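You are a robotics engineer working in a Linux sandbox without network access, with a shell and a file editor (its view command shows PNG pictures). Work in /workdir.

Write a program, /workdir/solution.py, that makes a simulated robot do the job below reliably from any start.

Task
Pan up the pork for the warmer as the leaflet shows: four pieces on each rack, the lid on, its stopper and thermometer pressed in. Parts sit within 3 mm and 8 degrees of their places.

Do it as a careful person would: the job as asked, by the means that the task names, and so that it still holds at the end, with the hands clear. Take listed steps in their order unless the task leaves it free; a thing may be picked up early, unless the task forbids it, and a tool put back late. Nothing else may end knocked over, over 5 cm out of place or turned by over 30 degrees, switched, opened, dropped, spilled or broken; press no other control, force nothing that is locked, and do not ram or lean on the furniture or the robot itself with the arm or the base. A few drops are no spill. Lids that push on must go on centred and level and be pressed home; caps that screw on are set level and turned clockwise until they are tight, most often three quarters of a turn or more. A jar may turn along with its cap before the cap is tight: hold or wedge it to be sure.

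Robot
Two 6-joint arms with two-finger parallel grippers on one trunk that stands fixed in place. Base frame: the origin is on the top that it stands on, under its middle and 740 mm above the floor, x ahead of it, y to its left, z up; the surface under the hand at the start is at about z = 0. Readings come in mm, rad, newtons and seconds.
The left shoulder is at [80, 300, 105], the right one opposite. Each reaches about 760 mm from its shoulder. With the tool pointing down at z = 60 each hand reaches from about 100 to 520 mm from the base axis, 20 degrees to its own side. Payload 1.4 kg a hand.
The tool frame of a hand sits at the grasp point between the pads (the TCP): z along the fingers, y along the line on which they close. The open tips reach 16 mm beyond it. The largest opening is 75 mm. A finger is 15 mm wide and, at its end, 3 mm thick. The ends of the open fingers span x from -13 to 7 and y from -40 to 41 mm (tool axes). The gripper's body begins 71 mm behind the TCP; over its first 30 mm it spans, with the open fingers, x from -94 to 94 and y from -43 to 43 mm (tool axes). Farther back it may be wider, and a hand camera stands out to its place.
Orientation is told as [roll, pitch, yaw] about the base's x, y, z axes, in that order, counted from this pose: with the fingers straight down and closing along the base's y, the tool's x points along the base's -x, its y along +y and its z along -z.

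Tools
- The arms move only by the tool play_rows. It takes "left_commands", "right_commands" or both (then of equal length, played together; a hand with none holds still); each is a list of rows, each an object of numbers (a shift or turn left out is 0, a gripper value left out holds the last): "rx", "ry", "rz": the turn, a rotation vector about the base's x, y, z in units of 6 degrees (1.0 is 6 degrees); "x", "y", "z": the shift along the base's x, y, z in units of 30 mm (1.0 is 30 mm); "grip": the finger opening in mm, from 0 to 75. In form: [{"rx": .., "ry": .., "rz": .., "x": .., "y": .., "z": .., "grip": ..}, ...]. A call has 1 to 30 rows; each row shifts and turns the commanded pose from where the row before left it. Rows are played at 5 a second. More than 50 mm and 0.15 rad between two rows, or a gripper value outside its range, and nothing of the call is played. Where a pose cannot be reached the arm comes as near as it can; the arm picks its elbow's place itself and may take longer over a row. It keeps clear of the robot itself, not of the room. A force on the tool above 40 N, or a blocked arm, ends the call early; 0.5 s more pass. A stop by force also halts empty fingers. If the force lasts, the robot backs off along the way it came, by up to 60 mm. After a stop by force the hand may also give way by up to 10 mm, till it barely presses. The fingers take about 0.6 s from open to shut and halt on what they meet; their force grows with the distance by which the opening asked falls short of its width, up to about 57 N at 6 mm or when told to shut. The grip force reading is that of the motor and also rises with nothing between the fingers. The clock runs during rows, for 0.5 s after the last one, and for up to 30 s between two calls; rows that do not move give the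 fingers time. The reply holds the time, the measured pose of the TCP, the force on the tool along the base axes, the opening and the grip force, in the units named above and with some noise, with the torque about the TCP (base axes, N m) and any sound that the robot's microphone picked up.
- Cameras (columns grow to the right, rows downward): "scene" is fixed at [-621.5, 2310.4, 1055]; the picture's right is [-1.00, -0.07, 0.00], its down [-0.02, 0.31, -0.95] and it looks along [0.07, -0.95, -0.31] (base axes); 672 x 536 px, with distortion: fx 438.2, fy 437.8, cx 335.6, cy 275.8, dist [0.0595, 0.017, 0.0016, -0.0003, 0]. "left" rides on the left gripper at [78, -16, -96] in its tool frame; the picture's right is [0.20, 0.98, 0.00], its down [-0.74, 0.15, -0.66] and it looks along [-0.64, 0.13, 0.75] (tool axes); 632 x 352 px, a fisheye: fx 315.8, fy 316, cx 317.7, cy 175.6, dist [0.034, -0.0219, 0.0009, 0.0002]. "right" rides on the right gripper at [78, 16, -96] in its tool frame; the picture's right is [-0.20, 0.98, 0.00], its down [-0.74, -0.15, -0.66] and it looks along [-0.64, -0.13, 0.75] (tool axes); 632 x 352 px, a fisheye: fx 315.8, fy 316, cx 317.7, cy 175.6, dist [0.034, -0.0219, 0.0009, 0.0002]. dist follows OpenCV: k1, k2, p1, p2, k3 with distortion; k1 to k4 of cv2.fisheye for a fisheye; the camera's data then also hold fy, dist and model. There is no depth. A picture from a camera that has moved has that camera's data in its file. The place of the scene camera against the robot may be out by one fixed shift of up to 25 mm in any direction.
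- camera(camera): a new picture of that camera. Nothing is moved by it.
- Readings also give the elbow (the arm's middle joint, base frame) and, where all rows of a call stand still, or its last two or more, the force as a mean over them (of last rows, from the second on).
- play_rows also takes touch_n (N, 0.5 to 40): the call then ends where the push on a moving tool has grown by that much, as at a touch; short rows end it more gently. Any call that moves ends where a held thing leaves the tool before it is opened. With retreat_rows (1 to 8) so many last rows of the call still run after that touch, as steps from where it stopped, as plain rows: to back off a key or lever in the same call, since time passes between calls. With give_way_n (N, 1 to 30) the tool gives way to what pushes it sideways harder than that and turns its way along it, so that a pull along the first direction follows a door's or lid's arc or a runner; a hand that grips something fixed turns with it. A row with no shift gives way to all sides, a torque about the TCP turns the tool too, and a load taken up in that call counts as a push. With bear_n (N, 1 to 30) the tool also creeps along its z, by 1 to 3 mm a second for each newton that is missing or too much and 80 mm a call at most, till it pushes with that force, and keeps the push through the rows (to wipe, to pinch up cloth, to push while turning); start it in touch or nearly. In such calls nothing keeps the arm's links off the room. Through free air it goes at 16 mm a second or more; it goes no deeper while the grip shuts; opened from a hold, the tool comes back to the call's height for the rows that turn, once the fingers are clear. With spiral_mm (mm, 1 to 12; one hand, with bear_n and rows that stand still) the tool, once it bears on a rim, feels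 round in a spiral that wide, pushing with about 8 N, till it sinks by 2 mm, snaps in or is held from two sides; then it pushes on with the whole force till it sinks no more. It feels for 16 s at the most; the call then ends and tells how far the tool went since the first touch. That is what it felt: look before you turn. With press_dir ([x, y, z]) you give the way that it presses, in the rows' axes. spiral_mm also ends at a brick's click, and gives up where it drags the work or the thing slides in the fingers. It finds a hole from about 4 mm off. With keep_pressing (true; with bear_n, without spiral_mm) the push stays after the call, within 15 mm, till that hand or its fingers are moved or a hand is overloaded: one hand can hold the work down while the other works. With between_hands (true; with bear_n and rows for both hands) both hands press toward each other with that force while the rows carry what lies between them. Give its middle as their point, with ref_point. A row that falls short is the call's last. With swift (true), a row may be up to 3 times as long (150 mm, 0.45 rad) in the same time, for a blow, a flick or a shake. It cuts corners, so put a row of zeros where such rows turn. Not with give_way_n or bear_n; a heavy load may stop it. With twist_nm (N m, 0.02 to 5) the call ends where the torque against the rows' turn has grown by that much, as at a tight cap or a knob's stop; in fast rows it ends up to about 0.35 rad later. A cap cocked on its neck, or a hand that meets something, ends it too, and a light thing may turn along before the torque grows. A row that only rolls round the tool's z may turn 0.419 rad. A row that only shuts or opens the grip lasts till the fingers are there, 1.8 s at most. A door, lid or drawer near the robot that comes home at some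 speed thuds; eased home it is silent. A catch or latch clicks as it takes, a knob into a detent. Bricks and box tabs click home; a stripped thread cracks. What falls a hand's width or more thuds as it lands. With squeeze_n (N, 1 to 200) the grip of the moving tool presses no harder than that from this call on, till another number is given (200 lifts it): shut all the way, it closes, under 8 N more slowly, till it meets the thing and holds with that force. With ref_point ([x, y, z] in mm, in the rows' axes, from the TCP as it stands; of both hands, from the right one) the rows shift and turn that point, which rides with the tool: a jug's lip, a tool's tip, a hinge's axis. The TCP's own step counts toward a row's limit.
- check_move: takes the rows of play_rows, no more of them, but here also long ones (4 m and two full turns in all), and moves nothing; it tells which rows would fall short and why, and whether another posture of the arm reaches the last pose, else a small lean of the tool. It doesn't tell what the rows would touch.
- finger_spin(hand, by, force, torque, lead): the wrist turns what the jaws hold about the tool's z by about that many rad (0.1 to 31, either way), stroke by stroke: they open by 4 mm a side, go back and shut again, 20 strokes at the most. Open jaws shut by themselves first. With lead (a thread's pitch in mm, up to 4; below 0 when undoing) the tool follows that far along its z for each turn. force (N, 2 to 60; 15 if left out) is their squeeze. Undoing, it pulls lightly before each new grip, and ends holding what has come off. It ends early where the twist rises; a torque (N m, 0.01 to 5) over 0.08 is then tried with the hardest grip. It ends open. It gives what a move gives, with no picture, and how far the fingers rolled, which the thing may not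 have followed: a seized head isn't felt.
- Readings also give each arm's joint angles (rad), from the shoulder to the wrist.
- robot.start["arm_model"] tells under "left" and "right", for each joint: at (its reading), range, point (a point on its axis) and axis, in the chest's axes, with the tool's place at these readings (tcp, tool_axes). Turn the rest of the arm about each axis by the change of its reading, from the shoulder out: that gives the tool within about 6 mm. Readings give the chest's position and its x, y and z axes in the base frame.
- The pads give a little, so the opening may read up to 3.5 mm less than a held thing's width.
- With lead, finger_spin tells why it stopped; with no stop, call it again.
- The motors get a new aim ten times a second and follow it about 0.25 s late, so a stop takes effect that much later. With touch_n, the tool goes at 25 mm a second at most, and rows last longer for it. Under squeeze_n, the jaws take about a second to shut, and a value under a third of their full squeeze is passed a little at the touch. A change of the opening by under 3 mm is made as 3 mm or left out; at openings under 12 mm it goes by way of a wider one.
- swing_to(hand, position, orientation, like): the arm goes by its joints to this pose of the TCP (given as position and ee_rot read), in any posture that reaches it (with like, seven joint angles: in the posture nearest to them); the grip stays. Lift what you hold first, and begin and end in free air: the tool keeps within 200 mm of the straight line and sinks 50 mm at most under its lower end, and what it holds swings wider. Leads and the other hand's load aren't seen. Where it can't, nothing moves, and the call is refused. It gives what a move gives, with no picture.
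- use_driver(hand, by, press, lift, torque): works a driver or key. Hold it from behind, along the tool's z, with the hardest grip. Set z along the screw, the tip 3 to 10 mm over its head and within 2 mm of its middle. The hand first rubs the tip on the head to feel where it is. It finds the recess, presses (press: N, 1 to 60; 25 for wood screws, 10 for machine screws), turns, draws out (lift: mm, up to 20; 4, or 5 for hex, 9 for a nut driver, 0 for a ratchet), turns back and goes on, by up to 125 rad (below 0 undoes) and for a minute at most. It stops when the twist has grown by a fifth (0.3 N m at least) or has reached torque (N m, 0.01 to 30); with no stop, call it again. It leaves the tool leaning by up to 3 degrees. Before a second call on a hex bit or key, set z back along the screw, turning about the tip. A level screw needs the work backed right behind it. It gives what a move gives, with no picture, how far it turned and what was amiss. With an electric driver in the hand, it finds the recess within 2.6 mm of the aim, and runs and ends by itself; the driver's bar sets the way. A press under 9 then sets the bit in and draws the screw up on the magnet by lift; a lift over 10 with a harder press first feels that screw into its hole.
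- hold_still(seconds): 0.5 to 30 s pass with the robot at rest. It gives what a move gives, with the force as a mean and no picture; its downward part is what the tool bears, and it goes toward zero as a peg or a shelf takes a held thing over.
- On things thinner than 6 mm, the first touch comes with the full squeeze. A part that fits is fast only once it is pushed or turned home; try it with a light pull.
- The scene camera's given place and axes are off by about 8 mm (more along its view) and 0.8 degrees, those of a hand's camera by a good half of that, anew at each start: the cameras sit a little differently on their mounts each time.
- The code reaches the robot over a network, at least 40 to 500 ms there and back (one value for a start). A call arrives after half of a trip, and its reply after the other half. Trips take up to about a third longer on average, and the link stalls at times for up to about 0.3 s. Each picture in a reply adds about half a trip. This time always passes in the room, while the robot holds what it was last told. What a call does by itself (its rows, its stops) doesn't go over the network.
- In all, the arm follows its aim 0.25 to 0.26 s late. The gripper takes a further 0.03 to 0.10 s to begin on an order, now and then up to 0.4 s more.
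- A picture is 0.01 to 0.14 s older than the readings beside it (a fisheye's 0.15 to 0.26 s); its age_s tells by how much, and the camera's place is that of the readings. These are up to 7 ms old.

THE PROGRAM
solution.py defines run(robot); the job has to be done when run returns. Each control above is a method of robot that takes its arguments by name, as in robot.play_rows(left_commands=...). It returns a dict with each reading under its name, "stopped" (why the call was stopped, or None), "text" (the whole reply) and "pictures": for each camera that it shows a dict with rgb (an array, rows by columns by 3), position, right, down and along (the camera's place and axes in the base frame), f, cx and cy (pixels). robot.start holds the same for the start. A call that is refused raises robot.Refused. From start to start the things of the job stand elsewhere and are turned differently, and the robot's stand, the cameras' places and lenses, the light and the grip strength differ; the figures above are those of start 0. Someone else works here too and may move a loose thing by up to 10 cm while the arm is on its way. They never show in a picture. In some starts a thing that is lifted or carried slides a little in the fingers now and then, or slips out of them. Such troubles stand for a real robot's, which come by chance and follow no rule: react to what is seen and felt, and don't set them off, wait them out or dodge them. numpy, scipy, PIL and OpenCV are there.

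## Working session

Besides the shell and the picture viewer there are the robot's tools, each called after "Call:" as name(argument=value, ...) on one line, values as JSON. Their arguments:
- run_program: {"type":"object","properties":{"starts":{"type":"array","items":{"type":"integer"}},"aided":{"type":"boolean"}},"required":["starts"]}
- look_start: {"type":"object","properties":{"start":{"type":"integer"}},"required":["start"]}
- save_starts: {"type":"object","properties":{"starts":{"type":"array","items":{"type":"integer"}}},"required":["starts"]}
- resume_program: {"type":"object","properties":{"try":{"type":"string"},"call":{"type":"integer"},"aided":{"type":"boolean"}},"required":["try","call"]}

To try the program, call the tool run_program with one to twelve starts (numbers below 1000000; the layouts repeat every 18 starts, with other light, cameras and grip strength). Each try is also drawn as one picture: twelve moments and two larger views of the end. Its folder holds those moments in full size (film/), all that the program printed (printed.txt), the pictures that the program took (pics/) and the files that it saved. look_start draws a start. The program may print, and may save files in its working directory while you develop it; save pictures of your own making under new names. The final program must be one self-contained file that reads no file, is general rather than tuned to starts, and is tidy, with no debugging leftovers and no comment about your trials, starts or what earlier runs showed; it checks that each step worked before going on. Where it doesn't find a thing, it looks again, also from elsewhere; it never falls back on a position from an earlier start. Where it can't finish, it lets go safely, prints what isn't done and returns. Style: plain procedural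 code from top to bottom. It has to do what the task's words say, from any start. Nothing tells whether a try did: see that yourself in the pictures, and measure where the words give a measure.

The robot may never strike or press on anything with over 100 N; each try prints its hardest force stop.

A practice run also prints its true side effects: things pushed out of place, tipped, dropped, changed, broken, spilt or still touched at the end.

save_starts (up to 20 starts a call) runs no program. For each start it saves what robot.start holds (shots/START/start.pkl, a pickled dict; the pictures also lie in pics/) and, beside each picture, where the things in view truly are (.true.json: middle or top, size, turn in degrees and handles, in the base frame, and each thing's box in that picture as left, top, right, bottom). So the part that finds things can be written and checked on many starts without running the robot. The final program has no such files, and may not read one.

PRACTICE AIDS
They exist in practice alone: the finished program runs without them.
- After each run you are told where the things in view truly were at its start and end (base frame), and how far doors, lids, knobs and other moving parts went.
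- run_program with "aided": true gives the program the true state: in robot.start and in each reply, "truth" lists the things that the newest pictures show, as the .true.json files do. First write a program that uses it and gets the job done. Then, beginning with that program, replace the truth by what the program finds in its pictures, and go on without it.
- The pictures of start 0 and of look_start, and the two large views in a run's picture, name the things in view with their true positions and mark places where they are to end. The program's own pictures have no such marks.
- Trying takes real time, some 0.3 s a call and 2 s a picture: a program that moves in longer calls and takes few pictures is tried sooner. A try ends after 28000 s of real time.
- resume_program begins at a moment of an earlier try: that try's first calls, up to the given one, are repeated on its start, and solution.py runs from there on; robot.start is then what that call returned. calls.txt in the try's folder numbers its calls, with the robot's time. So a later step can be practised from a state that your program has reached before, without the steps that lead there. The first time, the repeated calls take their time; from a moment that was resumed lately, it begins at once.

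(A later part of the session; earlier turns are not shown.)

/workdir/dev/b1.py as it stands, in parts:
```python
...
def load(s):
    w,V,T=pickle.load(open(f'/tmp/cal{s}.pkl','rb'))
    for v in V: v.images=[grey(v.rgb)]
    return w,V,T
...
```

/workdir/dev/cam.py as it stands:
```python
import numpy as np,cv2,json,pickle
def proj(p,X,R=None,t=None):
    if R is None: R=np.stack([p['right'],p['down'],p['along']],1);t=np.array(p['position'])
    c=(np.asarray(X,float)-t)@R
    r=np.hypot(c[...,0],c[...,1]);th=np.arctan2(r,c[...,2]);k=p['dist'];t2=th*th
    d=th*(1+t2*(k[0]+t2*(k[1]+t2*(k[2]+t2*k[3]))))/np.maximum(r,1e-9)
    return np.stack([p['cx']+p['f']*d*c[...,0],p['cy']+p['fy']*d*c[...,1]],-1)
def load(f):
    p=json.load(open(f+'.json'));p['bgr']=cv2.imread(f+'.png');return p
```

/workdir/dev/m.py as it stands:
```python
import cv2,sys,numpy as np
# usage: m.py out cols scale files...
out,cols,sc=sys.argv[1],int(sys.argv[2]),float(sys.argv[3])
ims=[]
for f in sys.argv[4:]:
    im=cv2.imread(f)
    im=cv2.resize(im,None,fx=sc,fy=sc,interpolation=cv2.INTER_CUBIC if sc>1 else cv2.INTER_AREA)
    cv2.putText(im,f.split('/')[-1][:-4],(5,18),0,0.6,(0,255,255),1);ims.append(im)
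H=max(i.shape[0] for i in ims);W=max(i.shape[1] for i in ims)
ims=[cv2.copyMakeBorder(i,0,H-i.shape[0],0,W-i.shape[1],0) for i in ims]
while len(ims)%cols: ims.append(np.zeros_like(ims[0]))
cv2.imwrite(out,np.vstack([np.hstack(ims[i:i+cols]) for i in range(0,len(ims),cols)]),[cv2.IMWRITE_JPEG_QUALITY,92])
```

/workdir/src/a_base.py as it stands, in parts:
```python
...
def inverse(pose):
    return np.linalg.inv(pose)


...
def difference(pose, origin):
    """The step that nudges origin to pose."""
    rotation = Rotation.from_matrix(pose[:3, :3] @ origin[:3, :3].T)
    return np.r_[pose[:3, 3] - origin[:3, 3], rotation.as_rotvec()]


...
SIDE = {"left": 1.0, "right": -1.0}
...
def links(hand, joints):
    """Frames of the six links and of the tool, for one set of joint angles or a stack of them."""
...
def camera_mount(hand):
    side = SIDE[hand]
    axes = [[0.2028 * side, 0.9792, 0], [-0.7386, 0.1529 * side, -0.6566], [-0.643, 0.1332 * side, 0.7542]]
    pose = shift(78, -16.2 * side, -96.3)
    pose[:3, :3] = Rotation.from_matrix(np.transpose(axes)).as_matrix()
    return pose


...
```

View /workdir/v/lay0.png

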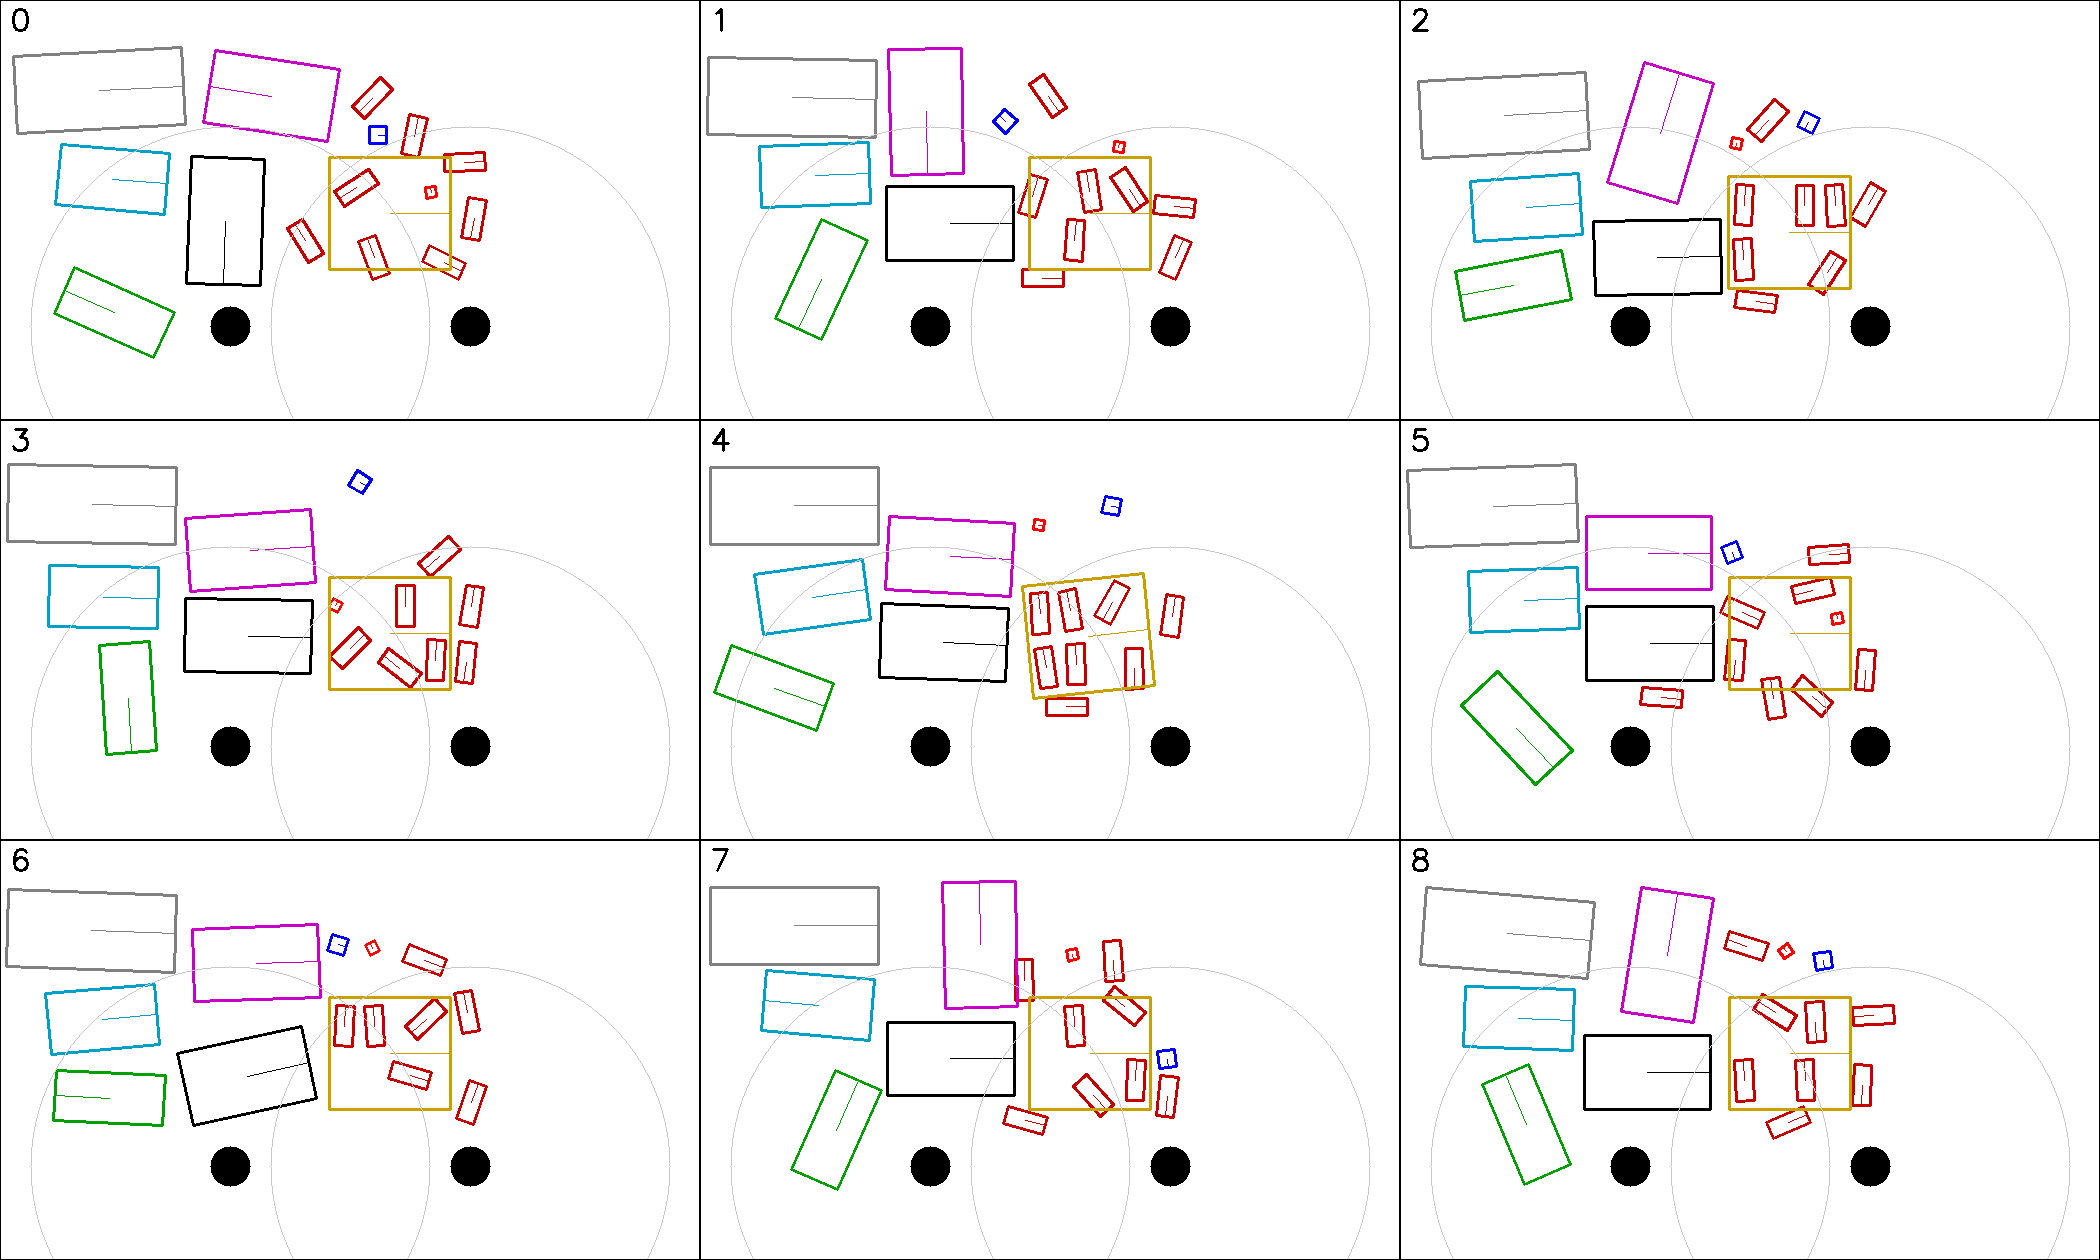

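View /workdir/v/lay1.png

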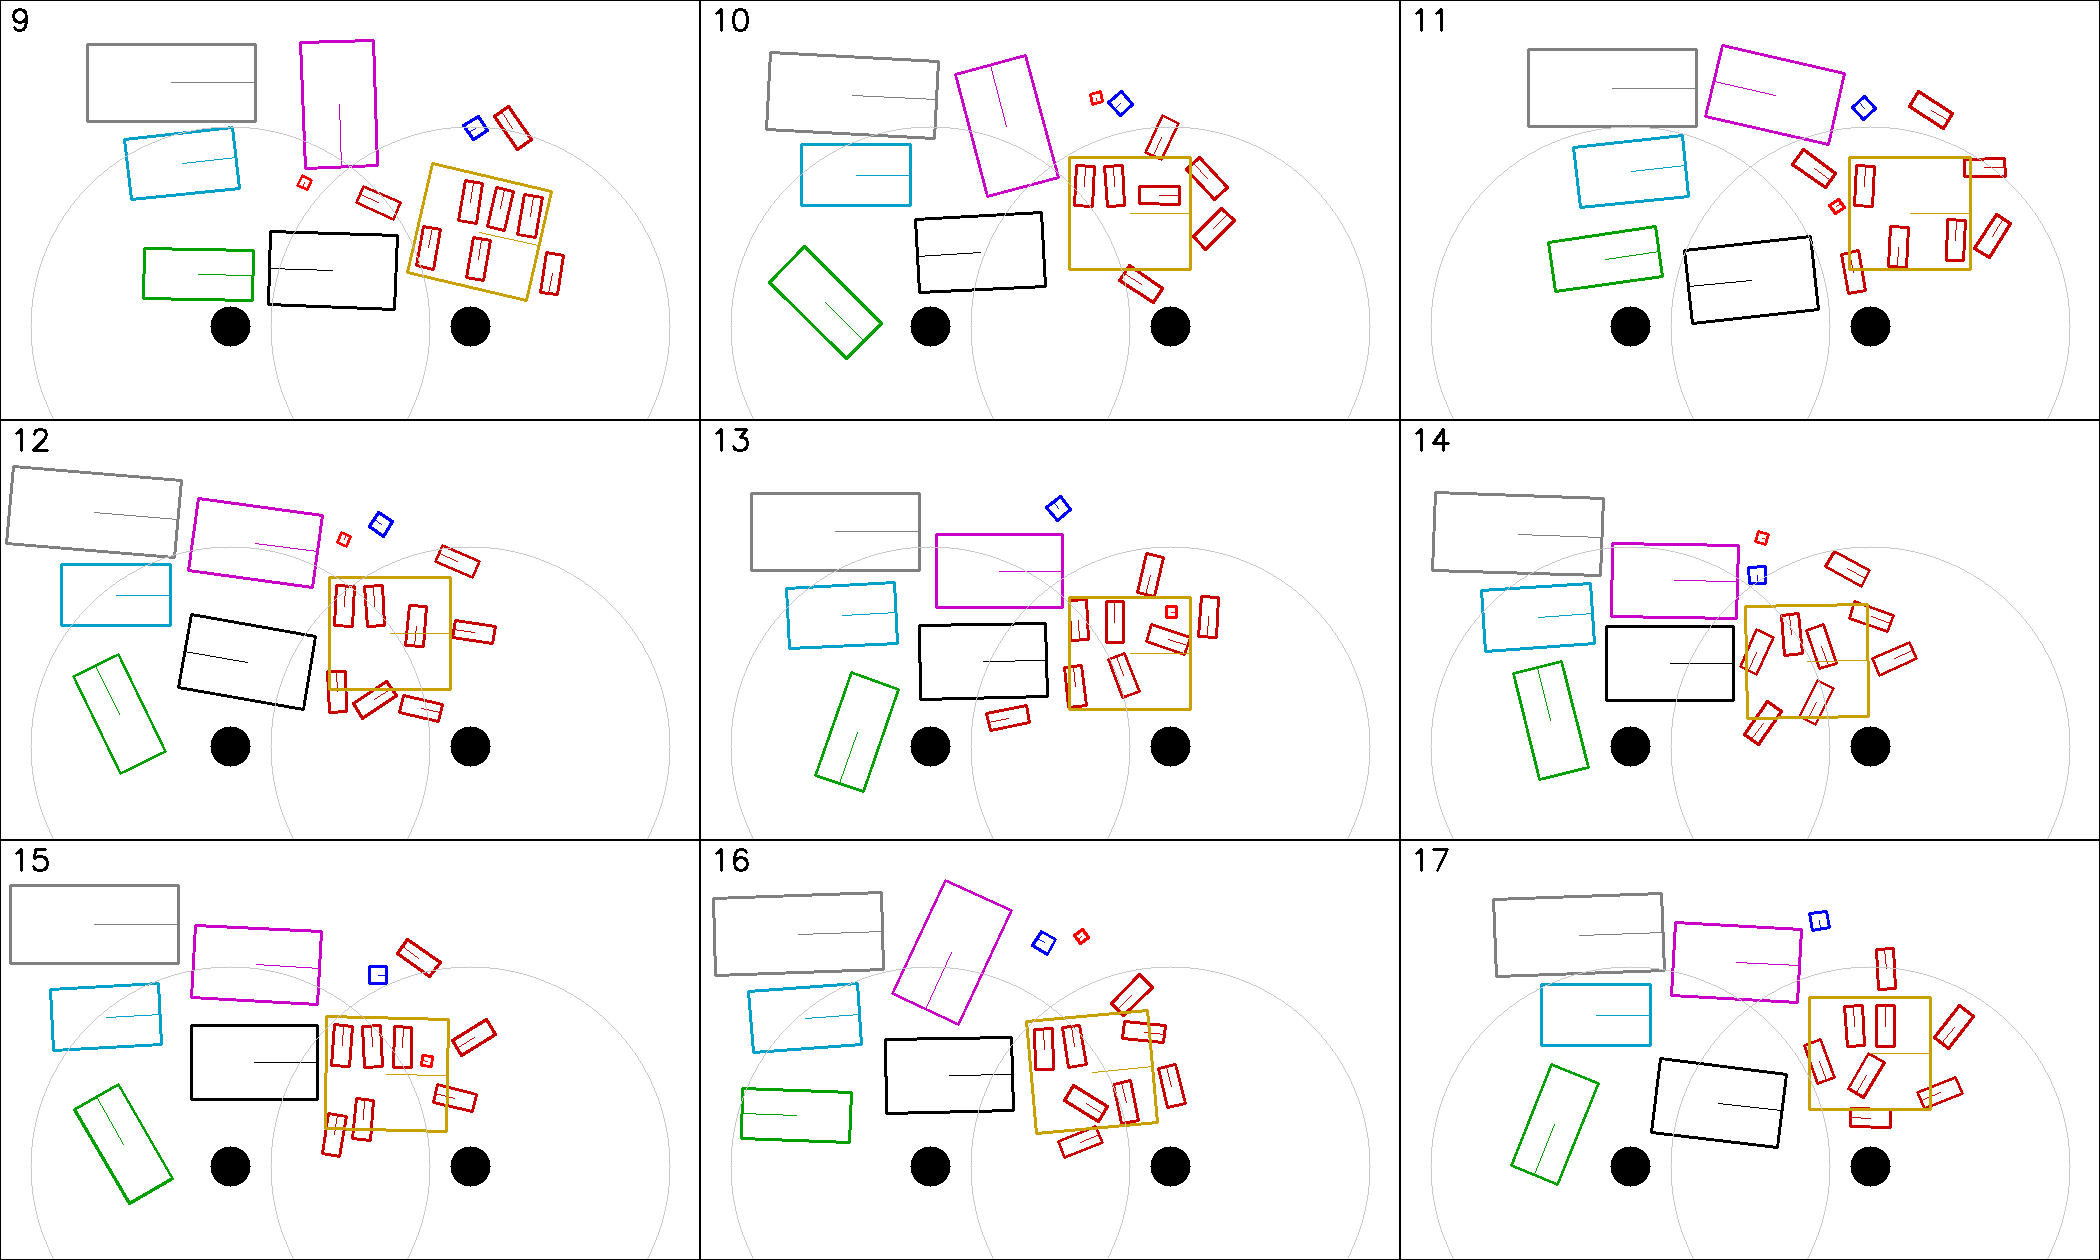

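```bash
cd /workdir; cat dev/leaf.py dev/data.py; ls runs/005_start4/pics | grep png | tr '\n' ' '; cat runs/005_start4/printed.txt | head -20; python3 -c "
import pickle
d=pickle.load(open('shots/0/start.pkl','rb'));print(d['text']);print(d.keys())"; cat shots/0/pics/000_scene.true.json | head -c 2500
```

```text
import sys;sys.path.insert(0,'dev')
from cam import *
def rect(n,v0,v1,u0,u1,s=3):
    p=load(f'runs/003_start4/pics/{n}_left')
    u,v=np.meshgrid(np.arange(u0,u1,1/s),np.arange(v0,v1,1/s))
    up=np.array([193,0,265.]);up/=np.linalg.norm(up)
    X=np.array([661,640,133])+u[...,None]*np.array([0,-1,0])-v[...,None]*up
    m=proj(p,X).astype(np.float32)
    return cv2.remap(p['bgr'],m,None,cv2.INTER_LANCZOS4)
cv2.imwrite('v/a.jpg',np.vstack([np.hstack([rect(n,-190,190,-240,240,2) for n in r]) for r in(('004','014'),('018','016'))]))
cv2.imwrite('v/b.jpg',np.vstack([np.hstack([rect('011',-170,-20,-150,90,4),rect('009',-170,-20,-50,190,4)]),np.hstack([rect('007',-170,-20,0,240,4),rect('018',-60,90,-240,0,4)])]))
import sys;sys.path.insert(0,'dev')
from cam import *
from xlib import *
np.set_printoptions(precision=2,suppress=True,linewidth=200)
def getviews(run):
    L=pickle.load(open(run+'/log.pkl','rb'));out=[];truth={}
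    for tag,d in L:
        if 'left_position' in d: prev=d
        for h,p in d['pictures'].items():
            if h=='scene': continue
            out.append(dict(h=h,p=p,q=np.delete(prev[h+'_joint angles'],2),w=prev[h+'_grip_width'],truth=d.get('truth',[])))
    return out
if __name__=='__main__':
    V=getviews('runs/005_start4')
    ims=[]
    for i,v in enumerate(V[:52]):
        im=cv2.resize(v['p']['rgb'][...,::-1],None,fx=.42,fy=.42,interpolation=cv2.INTER_AREA);cv2.putText(im,str(i),(5,18),0,0.6,(0,255,255),1);ims.append(im)
    ims=ims[2:]+[ims[0]*0]*6
    cv2.imwrite('v/a.jpg',np.vstack([np.hstack(ims[i:i+7]) for i in range(0,56,7)]))
exec(open('dev/lfit.py').read().split("sc=420")[1].split("\n",1)[1].split("pc,Rc=camtool")[0])
def mount(h):
    s=SIDE[h];Rc=np.array([[0.2028*s,0.9792,0],[-0.7386,0.1529*s,-0.6566],[-0.643,0.1332*s,0.7542]]).T
    return np.array([78,-16.2*s,-96.3]),Rot.from_matrix(Rc).as_matrix()
def campose(v,P):
    pc,Rc=mount(v['h']);p,R=fk(v['h'],v['q']+np.radians(P['off']+P['grav']*torques(v['h'],v['q'])))
    return R@rv(np.radians(P['cam'][:3]))@Rc,p+R@(pc+P['cam'][3:])
def thing(v,name):
    t=[t for t in v['truth'] if t['name']==name][0];return np.array([*t['centre'][:2],0]),rv([0,0,np.radians(t['yaw'])])
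def ortho(p,R,t,c,Ro,z,ex,ey,s=2,grid=20):
    u,w=np.meshgrid(np.arange(-ex,ex,1/s),-np.arange(-ey,ey,1/s));X=np.stack([u,w,u*0+z],-1)@Ro.T+c
    im=cv2.remap(p['rgb'],proj(p,X,R,t).astype(np.float32),None,cv2.INTER_CUBIC)[...,::-1].copy()
    if grid:
        for x in range(-(ex//grid)*grid,ex,grid):
            cv2.line(im,(int((x+ex)*s),0),(int((x+ex)*s),8 if x else 25),(0,255,255),1)
        for y in range(-(ey//grid)*grid,ey,grid):
            cv2.line(im,(0,int((ey-y)*s)),(8 if y else 25,int((ey-y)*s)),(0,255,255),1)
    return im
000_left.png 000_right.png 000_scene.png 006_left.png 009_left.png 013_left.png 017_left.png 020_left.png 024_left.png 027_left.png 031_left.png 034_left.png 038_left.png 042_left.png 045_left.png 049_left.png 052_left.png 056_left.png 059_left.png 063_left.png 067_left.png 070_left.png 074_left.png 078_left.png 081_left.png 085_left.png 088_left.png 092_left.png 096_left.png 099_left.png 103_left.png 106_left.png 110_left.png 113_left.png 117_left.png 120_left.png 124_left.png 127_left.png 131_left.png 134_left.png 137_left.png 141_left.png 144_left.png 148_left.png 151_left.png 155_left.png 158_left.png 161_left.png 165_left.png 168_left.png 172_left.png 175_left.png 178_left.png 182_left.png 184_left.png 186_left.png 188_left.png 191_left.png 193_left.png 195_left.png 247_right.png 250_right.png 253_right.png 256_right.png 259_right.png 263_right.png 266_right.png 269_right.png 272_right.png 276_right.png 279_right.png 282_right.png 285_right.png 288_right.png 292_right.png 295_right.png 298_right.png 301_right.png 304_right.png 307_right.png 311_right.png 314_right.png 317_right.png 320_right.png 323_right.png 327_right.png 330_right.png 333_right.png 336_right.png 339_right.png 342_right.png 345_right.png 347_right.png 349_right.png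 351_right.png 353_right.png 355_right.png [1.5 0.  0. ] [301.2, 280.0, 180.6] [0.0, -0.349, 0.002] [0.5, 0.7, 1.0]
[1.5 0.  0. ] [301.9, 279.9, 180.0] [0.0, -0.348, 0.002] [-0.9, -0.2, 0.3]
[1.5 0.  0. ] [302.6, 280.3, 178.8] [0.0, -0.342, 0.003] [0.2, -0.8, 0.7]
[1.5 0.  0. ] [303.6, 279.6, 178.8] [0.0, -0.342, 0.001] [-0.5, 0.6, -1.6]
[1.5 0.  0. ] [305.3, 280.1, 178.8] [0.0, -0.342, 0.003] [0.0, -0.5, -0.7]
[1.5 0.  0. ] [306.9, 280.0, 178.9] [0.0, -0.342, 0.003] [0.1, -0.2, -0.3]
[-1.5  0.   0. ] [306.8, 280.0, 178.9] [0.0, -0.342, 0.003] [-0.4, 0.7, 0.3]
[-1.5  0.   0. ] [306.6, 280.1, 179.4] [0.0, -0.346, 0.003] [0.5, 0.1, 0.2]
[-1.5  0.   0. ] [306.1, 279.8, 181.0] [0.0, -0.35, 0.002] [-0.2, -0.2, -0.3]
[-1.5  0.   0. ] [304.2, 280.0, 180.3] [0.0, -0.35, 0.003] [0.6, 0.0, 0.8]
[-1.5  0.   0. ] [303.4, 279.5, 181.0] [-0.002, -0.352, 0.002] [-0.2, 0.9, 0.7]
[-1.5  0.   0. ] [301.8, 279.8, 180.1] [0.0, -0.35, 0.003] [1.4, 0.6, 0.4]
[0.  1.5 0. ] [301.6, 280.5, 180.6] [0.0, -0.352, 0.003] [0.1, -0.6, -0.2]
[0.  1.5 0. ] [301.2, 281.9, 180.0] [0.002, -0.351, 0.005] [-0.6, -0.5, -1.7]
[0.  1.5 0. ] [301.5, 284.1, 180.0] [0.004, -0.351, 0.005] [-0.5, -0.1, 0.1]
[0.  1.5 0. ] [301.3, 285.9, 180.1] [0.005, -0.351, 0.005] [1.0, -0.4, 0.1]
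[0.  1.5 0. ] [301.3, 286.8, 180.1] [0.005, -0.351, 0.003] [-0.3, -0.1, -0.7]
[0.  1.5 0. ] [301.5, 289.1, 179.9] [0.005, -0.351, 0.005] [0.7, -0.7, -0.4]
[ 0.  -1.5  0. ] [301.3, 288.3, 180.2] [0.005, -0.351, 0.003] [0.6, 0.1, -0.4]
[ 0.  -1.5  0. ] [301.3, 287.4, 180.1] [0.004, -0.351, 0.002] [0.7, 0.1, -0.2]
clock: 0.0
left_position: [396.8, 296.9, 99.3]
left_ee_rot: [-0.002, 0.026, 0.002]
left_wrist_force: [0.0, 0.1, 0.0]
left_ft_torque: [0.0, 0.0, 0.03]
left_grip_width: 75.1
left_grip_force: 0.1
left_joint angles: [0.007, 0.45, 0.0, 1.379, 1.339, 1.569, 0.009]
left_elbow: [195.2, 298.8, 343.0]
right_position: [400.2, -296.6, 132.6]
right_ee_rot: [0.005, -0.026, 0.002]
right_wrist_force: [0.5, -0.3, -0.1]
right_ft_torque: [0.02, 0.03, 0.01]
right_grip_width: 75.1
right_grip_force: 0.1
right_joint angles: [0.007, 0.419, 0.0, 1.283, 1.415, 1.566, 0.005]
right_elbow: [187.1, -298.9, 346.1]
chest position: [0.1, -0.1, 105.0]
chest axes: [[1.0, 0.0, 0.0], [0.0, 1.0, 0.0], [0.0, 0.0, 1.0]]
dict_keys(['stopped', 'text', 'clock', 'left_position', 'left_ee_rot', 'left_wrist_force', 'left_ft_torque', 'left_grip_width', 'left_grip_force', 'left_joint angles', 'left_elbow', 'right_position', 'right_ee_rot', 'right_wrist_force', 'right_ft_torque', 'right_grip_width', 'right_grip_force', 'right_joint angles', 'right_elbow', 'chest position', 'chest axes', 'pictures', 'arm_model'])
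{"time_s": 0.0, "things": [{"name": "small roaster pan", "centre": [322.0, 311.0, 30.0], "size": [316.0, 184.0, 60.0], "yaw": 178.0, "tilt": 0, "foot_top_z": [0.0, 60.0], "box": [151, 326, 221, 353]}, {"name": "low pan rack", "centre": [93.0, 589.0, 21.0], "size": [272.0, 125.0, 41.0], "yaw": 66.0, "tilt": 0, "foot_top_z": [0.0, 41.0], "box": [180, 356, 242, 391]}, {"name": "tall pan rack", "centre": [427.0, 593.0, 47.0], "size": [272.0, 152.0, 93.0], "yaw": -95.0, "tilt": 0, "foot_top_z": [0.0, 93.0], "box": [106, 345, 170, 388]}, {"name": "pork piece", "centre": [273.0, 111.0, 20.0], "size": [101.0, 44.0, 40.0], "yaw": 32.0, "tilt": 0, "foot_top_z": [0.0, 40.0], "box": [201, 321, 220, 328]}, {"name": "pork piece", "centre": [232.0, -60.0, 38.0], "size": [101.0, 44.0, 40.0], "yaw": 20.0, "tilt": 0, "foot_top_z": [18.0, 58.0], "box": [228, 307, 236, 314]}, {"name": "pork piece", "centre": [328.0, -310.0, 20.0], "size": [101.0, 44.0, 40.0], "yaw": 170.0, "tilt": 0, "foot_top_z": [0.0, 40.0], "box": [220, 295, 232, 303]}, {"name": "pork piece", "centre": [406.0, -16.0, 38.0], "size": [101.0, 44.0, 40.0], "yaw": 124.0, "tilt": 0, "foot_top_z": [18.0, 58.0], "box": [190, 309, 200, 319]}, {"name": "pork piece", "centre": [630.0, -56.0, 20.0], "size": [101.0, 44.0, 40.0], "yaw": 136.0, "tilt": 0, "foot_top_z": [0.0, 40.0]}, {"name": "pork piece", "centre": [469.0, -287.0, 29.0], "size": [101.0, 44.0, 40.0], "yaw": -88.0, "tilt": 14, "foot_top_z": [-2.0, 61.0], "box": [197, 295, 206, 302]}, {"name": "pork piece", "centre": [219.0, -235.0, 38.0], "size": [101.0, 44.0, 40.0], "yaw": -117.0, "tilt": 0, "foot_top_z": [18.0, 58.0], "box": [231, 296, 244, 306]}, {"name": "pork piece", "centre": [535.0, -161.0, 20.0], "size": [101.0, 44.0, 40.0], "yaw": -12.0, "tilt": 0, "foot_top_z":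 [0.0, 40.0], "box": [176, 304, 192, 311]}, {"name": "domed pan lid", "centre": [635.0, 196.0, 57.0], "size": [314.0, 182.0, 113.0], "yaw": 81.0, "tilt": 0, "foot_top_z": [0.0, 113.0], "handles": [[635.0, 196.0, 105.0]], "box": [113, 311, 164, 348]}, {"name": "vent stopper", "centre": [394.0, -203.0, 33.0], "size": [26.0, 26.0, 29.0], "yaw": 7.0, "tilt": 0, "foot_top_z": [18.0, 47.0]}, {"name": "pan thermometer", "centre": [537.0, -70.0, 23.0], "size": [42.0, 42.0, 38.0], "yaw": -90.0, "tilt": 0, "foot_top_z": [4.0, 43.0], "box": [174, 308, 181, 312]}, {"name": "cooling grate", "centre": [342.0, -100.0, 9.0], "size": [304.0, 280.0, 18.0], "yaw": -90.0, "tilt": 0, "foot_top_z": [0.0, 18.0], 
```

```bash
cd /workdir; python3 dev/leaf.py; cp v/a.jpg v/leaflet.jpg; cp v/b.jpg v/leaflet2.jpg; python3 dev/m.py v/a.jpg 4 0.78 $(ls runs/005_start4/pics/*_right.png | sed -n 8,31p)
```

```text
(no output)
```

View /workdir/v/leaflet2.jpg

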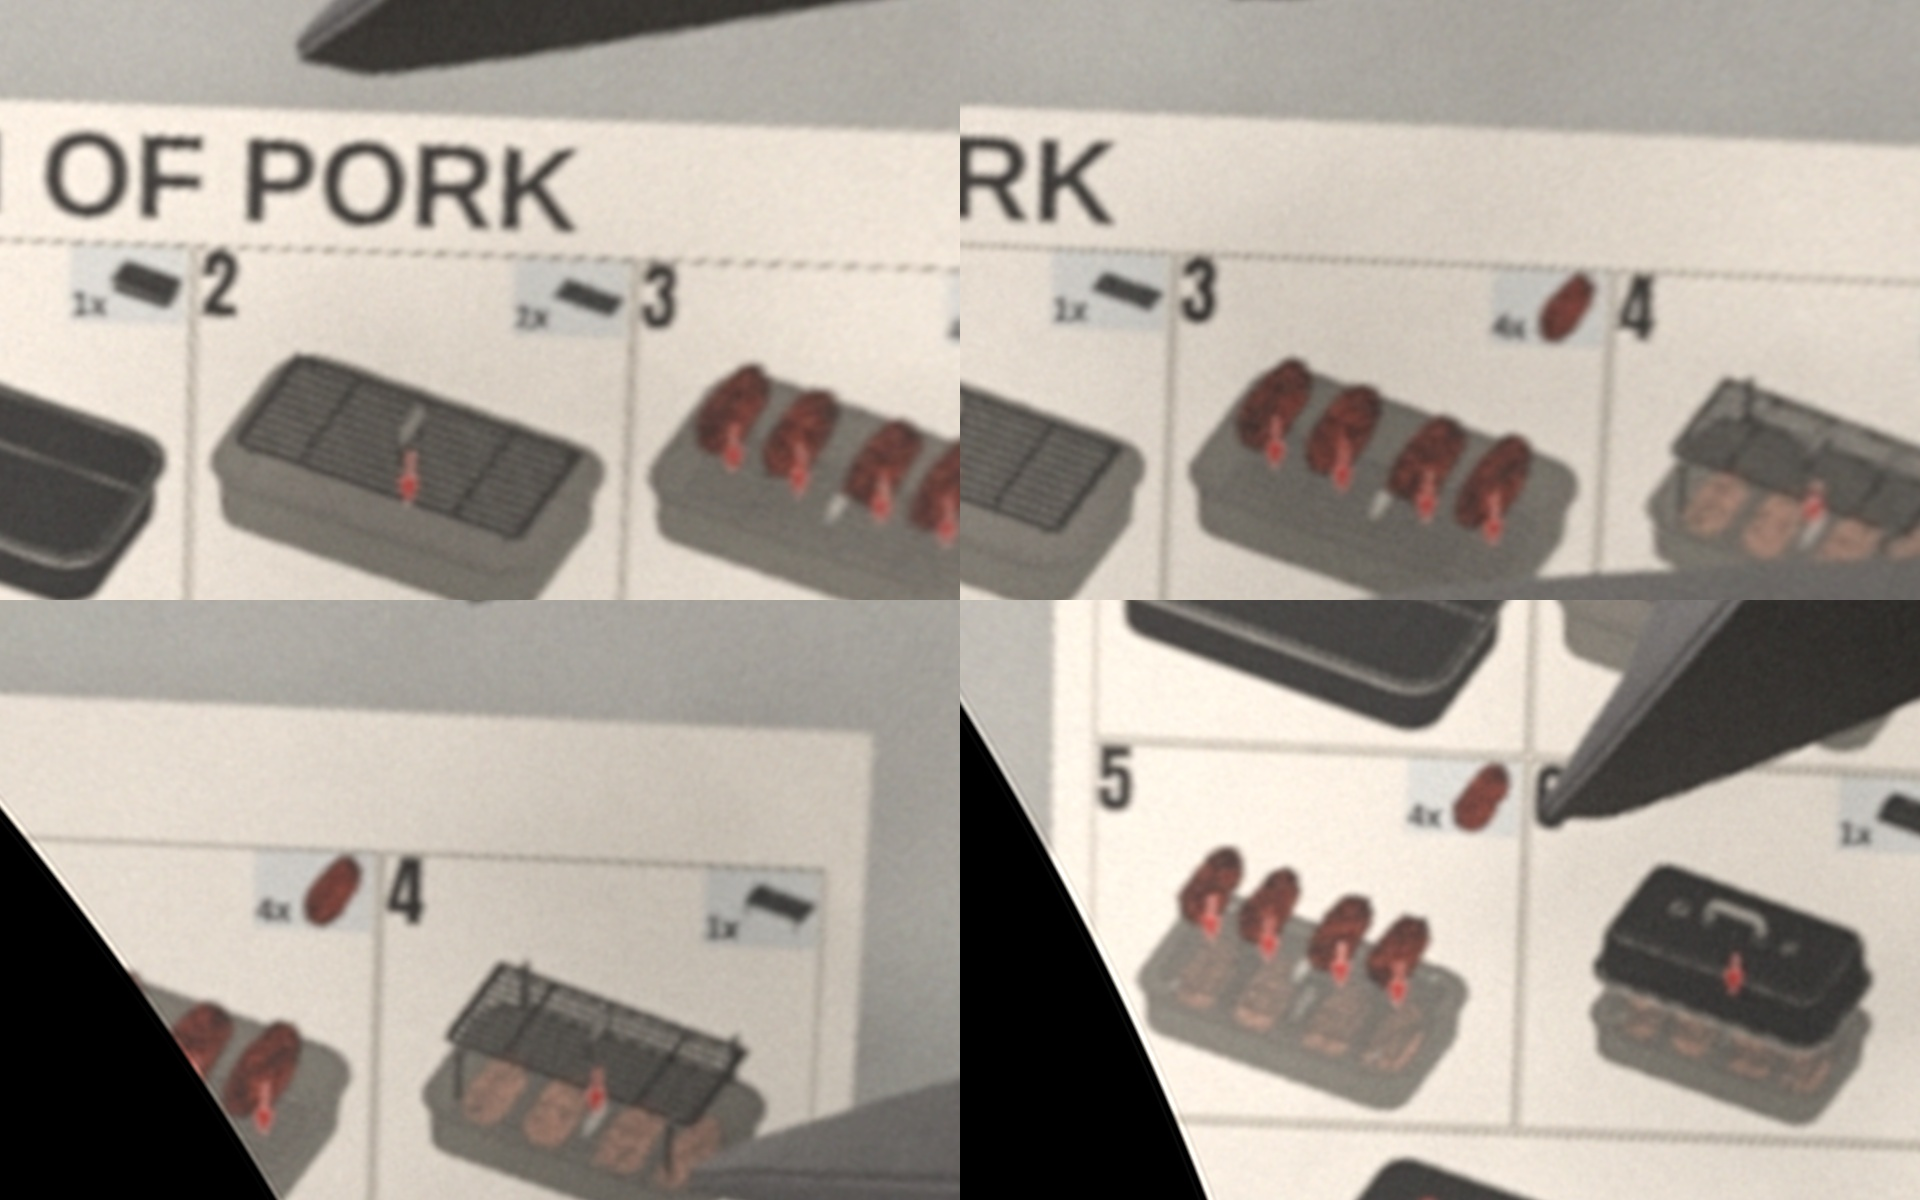

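View /workdir/v/a.jpg

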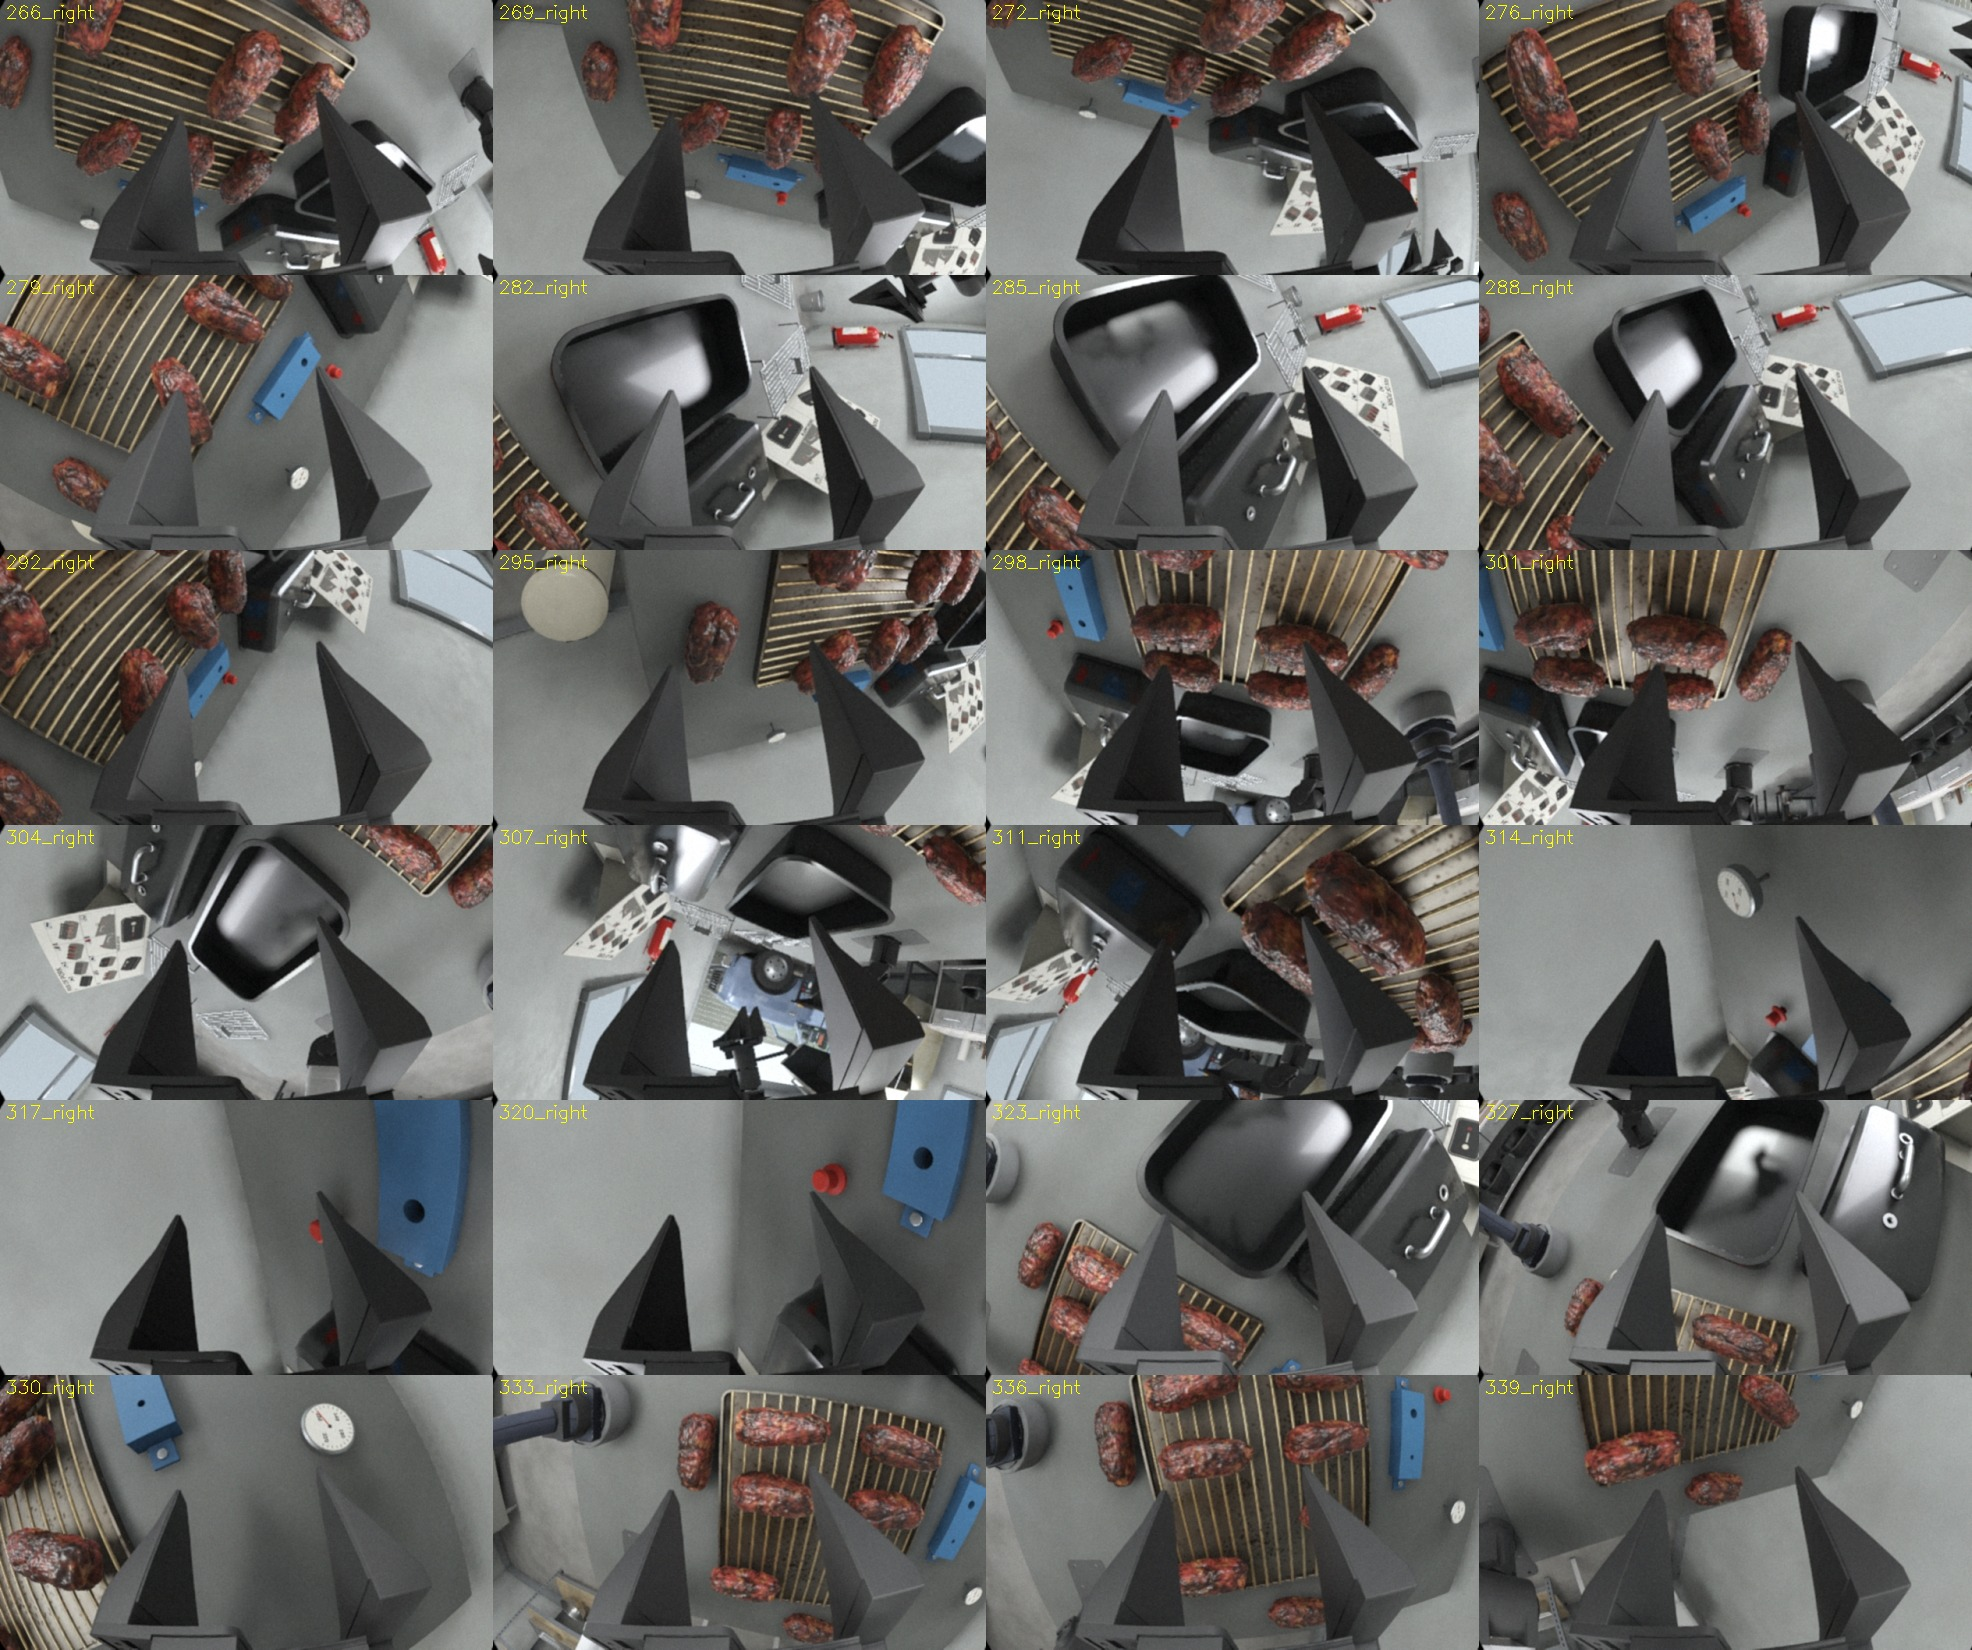

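```bash
cd /workdir; python3 - <<'E'
import sys; sys.path.insert(0,'dev')
from lib import *
for s in range(18):
    d=pickle.load(open(f'shots/{s}/start.pkl','rb'))
    for h in SIDE:
        p=d['pictures'][h];q=np.delete(d[h+'_joint angles'],2)
        C=np.eye(4);C[:3,:3]=np.array([p['right'],p['down'],p['along']]).T;C[:3,3]=p['position']
        T=links(h,q)[6]
        print(s,h,p['f'],p.get('fy'),p['cx'],p['cy'],p['dist'],difference(inverse(T)@C,camera_mount(h))*[1,1,1,57,57,57],d['chest position'])
print(p.keys())
E
```

```text
0 left 315.8 316.0 317.7 175.6 [ 0.03 -0.02  0.    0.  ] [-0.02 -1.85  0.47  0.03 -0.09  0.09] [0.1, -0.1, 105.0]
0 right 315.8 316.0 317.7 175.6 [ 0.03 -0.02  0.    0.  ] [-0.03 -0.56 -0.58 -0.   -0.09  0.13] [0.1, -0.1, 105.0]
1 left 315.8 316.0 317.7 175.6 [ 0.03 -0.02  0.    0.  ] [-1.08  0.83  0.47  0.05  0.09  0.05] [-0.1, 0.1, 105.0]
1 right 315.8 316.0 317.7 175.6 [ 0.03 -0.02  0.    0.  ] [-0.57  0.76 -0.13  0.04  0.02 -0.09] [-0.1, 0.1, 105.0]
2 left 315.8 316.0 317.7 175.6 [ 0.03 -0.02  0.    0.  ] [ 0.76 -1.64  0.43 -0.02 -0.07 -0.02] [-0.1, 0.1, 105.0]
2 right 315.8 316.0 317.7 175.6 [ 0.03 -0.02  0.    0.  ] [ 0.35 -1.06 -0.61  0.    0.01  0.08] [-0.1, 0.1, 105.0]
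3 left 315.8 316.0 317.7 175.6 [ 0.03 -0.02  0.    0.  ] [ 2.1   0.21  1.06  0.09 -0.05  0.02] [-0.0, 0.1, 105.0]
3 right 315.8 316.0 317.7 175.6 [ 0.03 -0.02  0.    0.  ] [ 1.06  0.34 -0.14  0.03 -0.    0.03] [-0.0, 0.1, 105.0]
4 left 315.8 316.0 317.7 175.6 [ 0.03 -0.02  0.    0.  ] [ 1.46 -1.18  0.62 -0.01 -0.07 -0.04] [-0.1, -0.1, 105.0]
4 right 315.8 316.0 317.7 175.6 [ 0.03 -0.02  0.    0.  ] [ 0.64 -0.79 -0.5   0.   -0.05  0.06] [-0.1, -0.1, 105.0]
5 left 315.8 316.0 317.7 175.6 [ 0.03 -0.02  0.    0.  ] [ 2.64 -1.44  1.51  0.06 -0.07 -0.01] [-0.1, 0.2, 105.0]
5 right 315.8 316.0 317.7 175.6 [ 0.03 -0.02  0.    0.  ] [ 0.55 -1.03 -0.56  0.05 -0.08 -0.05] [-0.1, 0.2, 105.0]
6 left 315.8 316.0 317.7 175.6 [ 0.03 -0.02  0.    0.  ] [ 0.28 -2.28  0.91  0.08  0.03 -0.06] [-0.0, -0.1, 105.1]
6 right 315.8 316.0 317.7 175.6 [ 0.03 -0.02  0.    0.  ] [ 0.22 -0.73 -0.65  0.02  0.1   0.02] [-0.0, -0.1, 105.1]
7 left 315.8 316.0 317.7 175.6 [ 0.03 -0.02  0.    0.  ] [ 1.88  0.15  0.7   0.07 -0.09 -0.02] [-0.1, -0.1, 105.0]
7 right 315.8 316.0 317.7 175.6 [ 0.03 -0.02  0.    0.  ] [ 1.03 -0.12 -0.6   0.1  -0.06  0.01] [-0.1, -0.1, 105.0]
8 left 315.8 316.0 317.7 175.6 [ 0.03 -0.02  0.    0.  ] [-0.8  -1.94  0.9  -0.03  0.12 -0.12] [-0.1, 0.2, 105.1]
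8 right 315.8 316.0 317.7 175.6 [ 0.03 -0.02  0.    0.  ] [-3.06 -1.48  2.41  0.    0.09 -0.1 ] [-0.1, 0.2, 105.1]
9 left 315.8 316.0 317.7 175.6 [ 0.03 -0.02  0.    0.  ] [-1.28 -0.55  0.46 -0.01  0.    0.01] [-0.1, 0.0, 105.2]
9 right 315.8 316.0 317.7 175.6 [ 0.03 -0.02  0.    0.  ] [-0.49 -0.23 -0.29  0.03  0.08  0.04] [-0.1, 0.0, 105.2]
10 left 315.8 316.0 317.7 175.6 [ 0.03 -0.02  0.    0.  ] [-0.04  2.2   1.05 -0.1   0.02 -0.1 ] [-0.2, -0.0, 105.0]
10 right 315.8 316.0 317.7 175.6 [ 0.03 -0.02  0.    0.  ] [ 0.32  1.32 -0.7  -0.09 -0.03 -0.08] [-0.2, -0.0, 105.0]
11 left 315.8 316.0 317.7 175.6 [ 0.03 -0.02  0.    0.  ] [ 1.44 -1.4   0.58 -0.11 -0.11 -0.09] [-0.1, 0.1, 105.1]
11 right 315.8 316.0 317.7 175.6 [ 0.03 -0.02  0.    0.  ] [ 0.68 -0.59 -0.7  -0.08 -0.17 -0.09] [-0.1, 0.1, 105.1]
12 left 315.8 316.0 317.7 175.6 [ 0.03 -0.02  0.    0.  ] [-0.36  1.25  0.8   0.02  0.07  0.05] [0.1, -0.1, 104.9]
12 right 315.8 316.0 317.7 175.6 [ 0.03 -0.02  0.    0.  ] [ 0.24  0.68 -0.67  0.01 -0.05  0.07] [0.1, -0.1, 104.9]
13 left 315.8 316.0 317.7 175.6 [ 0.03 -0.02  0.    0.  ] [-1.55 -0.23  1.01  0.    0.01 -0.01] [0.0, -0.2, 105.0]
13 right 315.8 316.0 317.7 175.6 [ 0.03 -0.02  0.    0.  ] [-0.74 -0.06 -0.5  -0.03  0.01 -0.01] [0.0, -0.2, 105.0]
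14 left 315.8 316.0 317.7 175.6 [ 0.03 -0.02  0.    0.  ] [-1.19 -0.93  0.66 -0.03  0.14 -0.08] [0.1, 0.0, 105.0]
14 right 315.8 316.0 317.7 175.6 [ 0.03 -0.02  0.    0.  ] [-0.65 -0.56 -0.45 -0.03  0.06 -0.06] [0.1, 0.0, 105.0]
15 left 315.8 316.0 317.7 175.6 [ 0.03 -0.02  0.    0.  ] [ 1.51  2.07  0.7  -0.03  0.04  0.05] [0.0, 0.1, 105.2]
15 right 315.8 316.0 317.7 175.6 [ 0.03 -0.02  0.    0.  ] [ 0.92  1.02 -0.72 -0.04  0.06 -0.06] [0.0, 0.1, 105.2]
16 left 315.8 316.0 317.7 175.6 [ 0.03 -0.02  0.    0.  ] [-0.35 -2.05  0.56  0.05  0.1   0.04] [-0.1, -0.1, 105.1]
16 right 315.8 316.0 317.7 175.6 [ 0.03 -0.02  0.    0.  ] [ 0.17 -0.78 -0.25  0.01  0.22 -0.03] [-0.1, -0.1, 105.1]
17 left 315.8 316.0 317.7 175.6 [ 0.03 -0.02  0.    0.  ] [-1.35 -0.67  0.89 -0.09  0.07 -0.03] [0.0, -0.0, 104.9]
17 right 315.8 316.0 317.7 175.6 [ 0.03 -0.02  0.    0.  ] [-0.85 -0.05 -0.44 -0.07 -0.02 -0.04] [0.0, -0.0, 104.9]
dict_keys(['position', 'right', 'down', 'along', 'f', 'cx', 'cy', 'fy', 'dist', 'model', 'age_s', 'rgb'])
```

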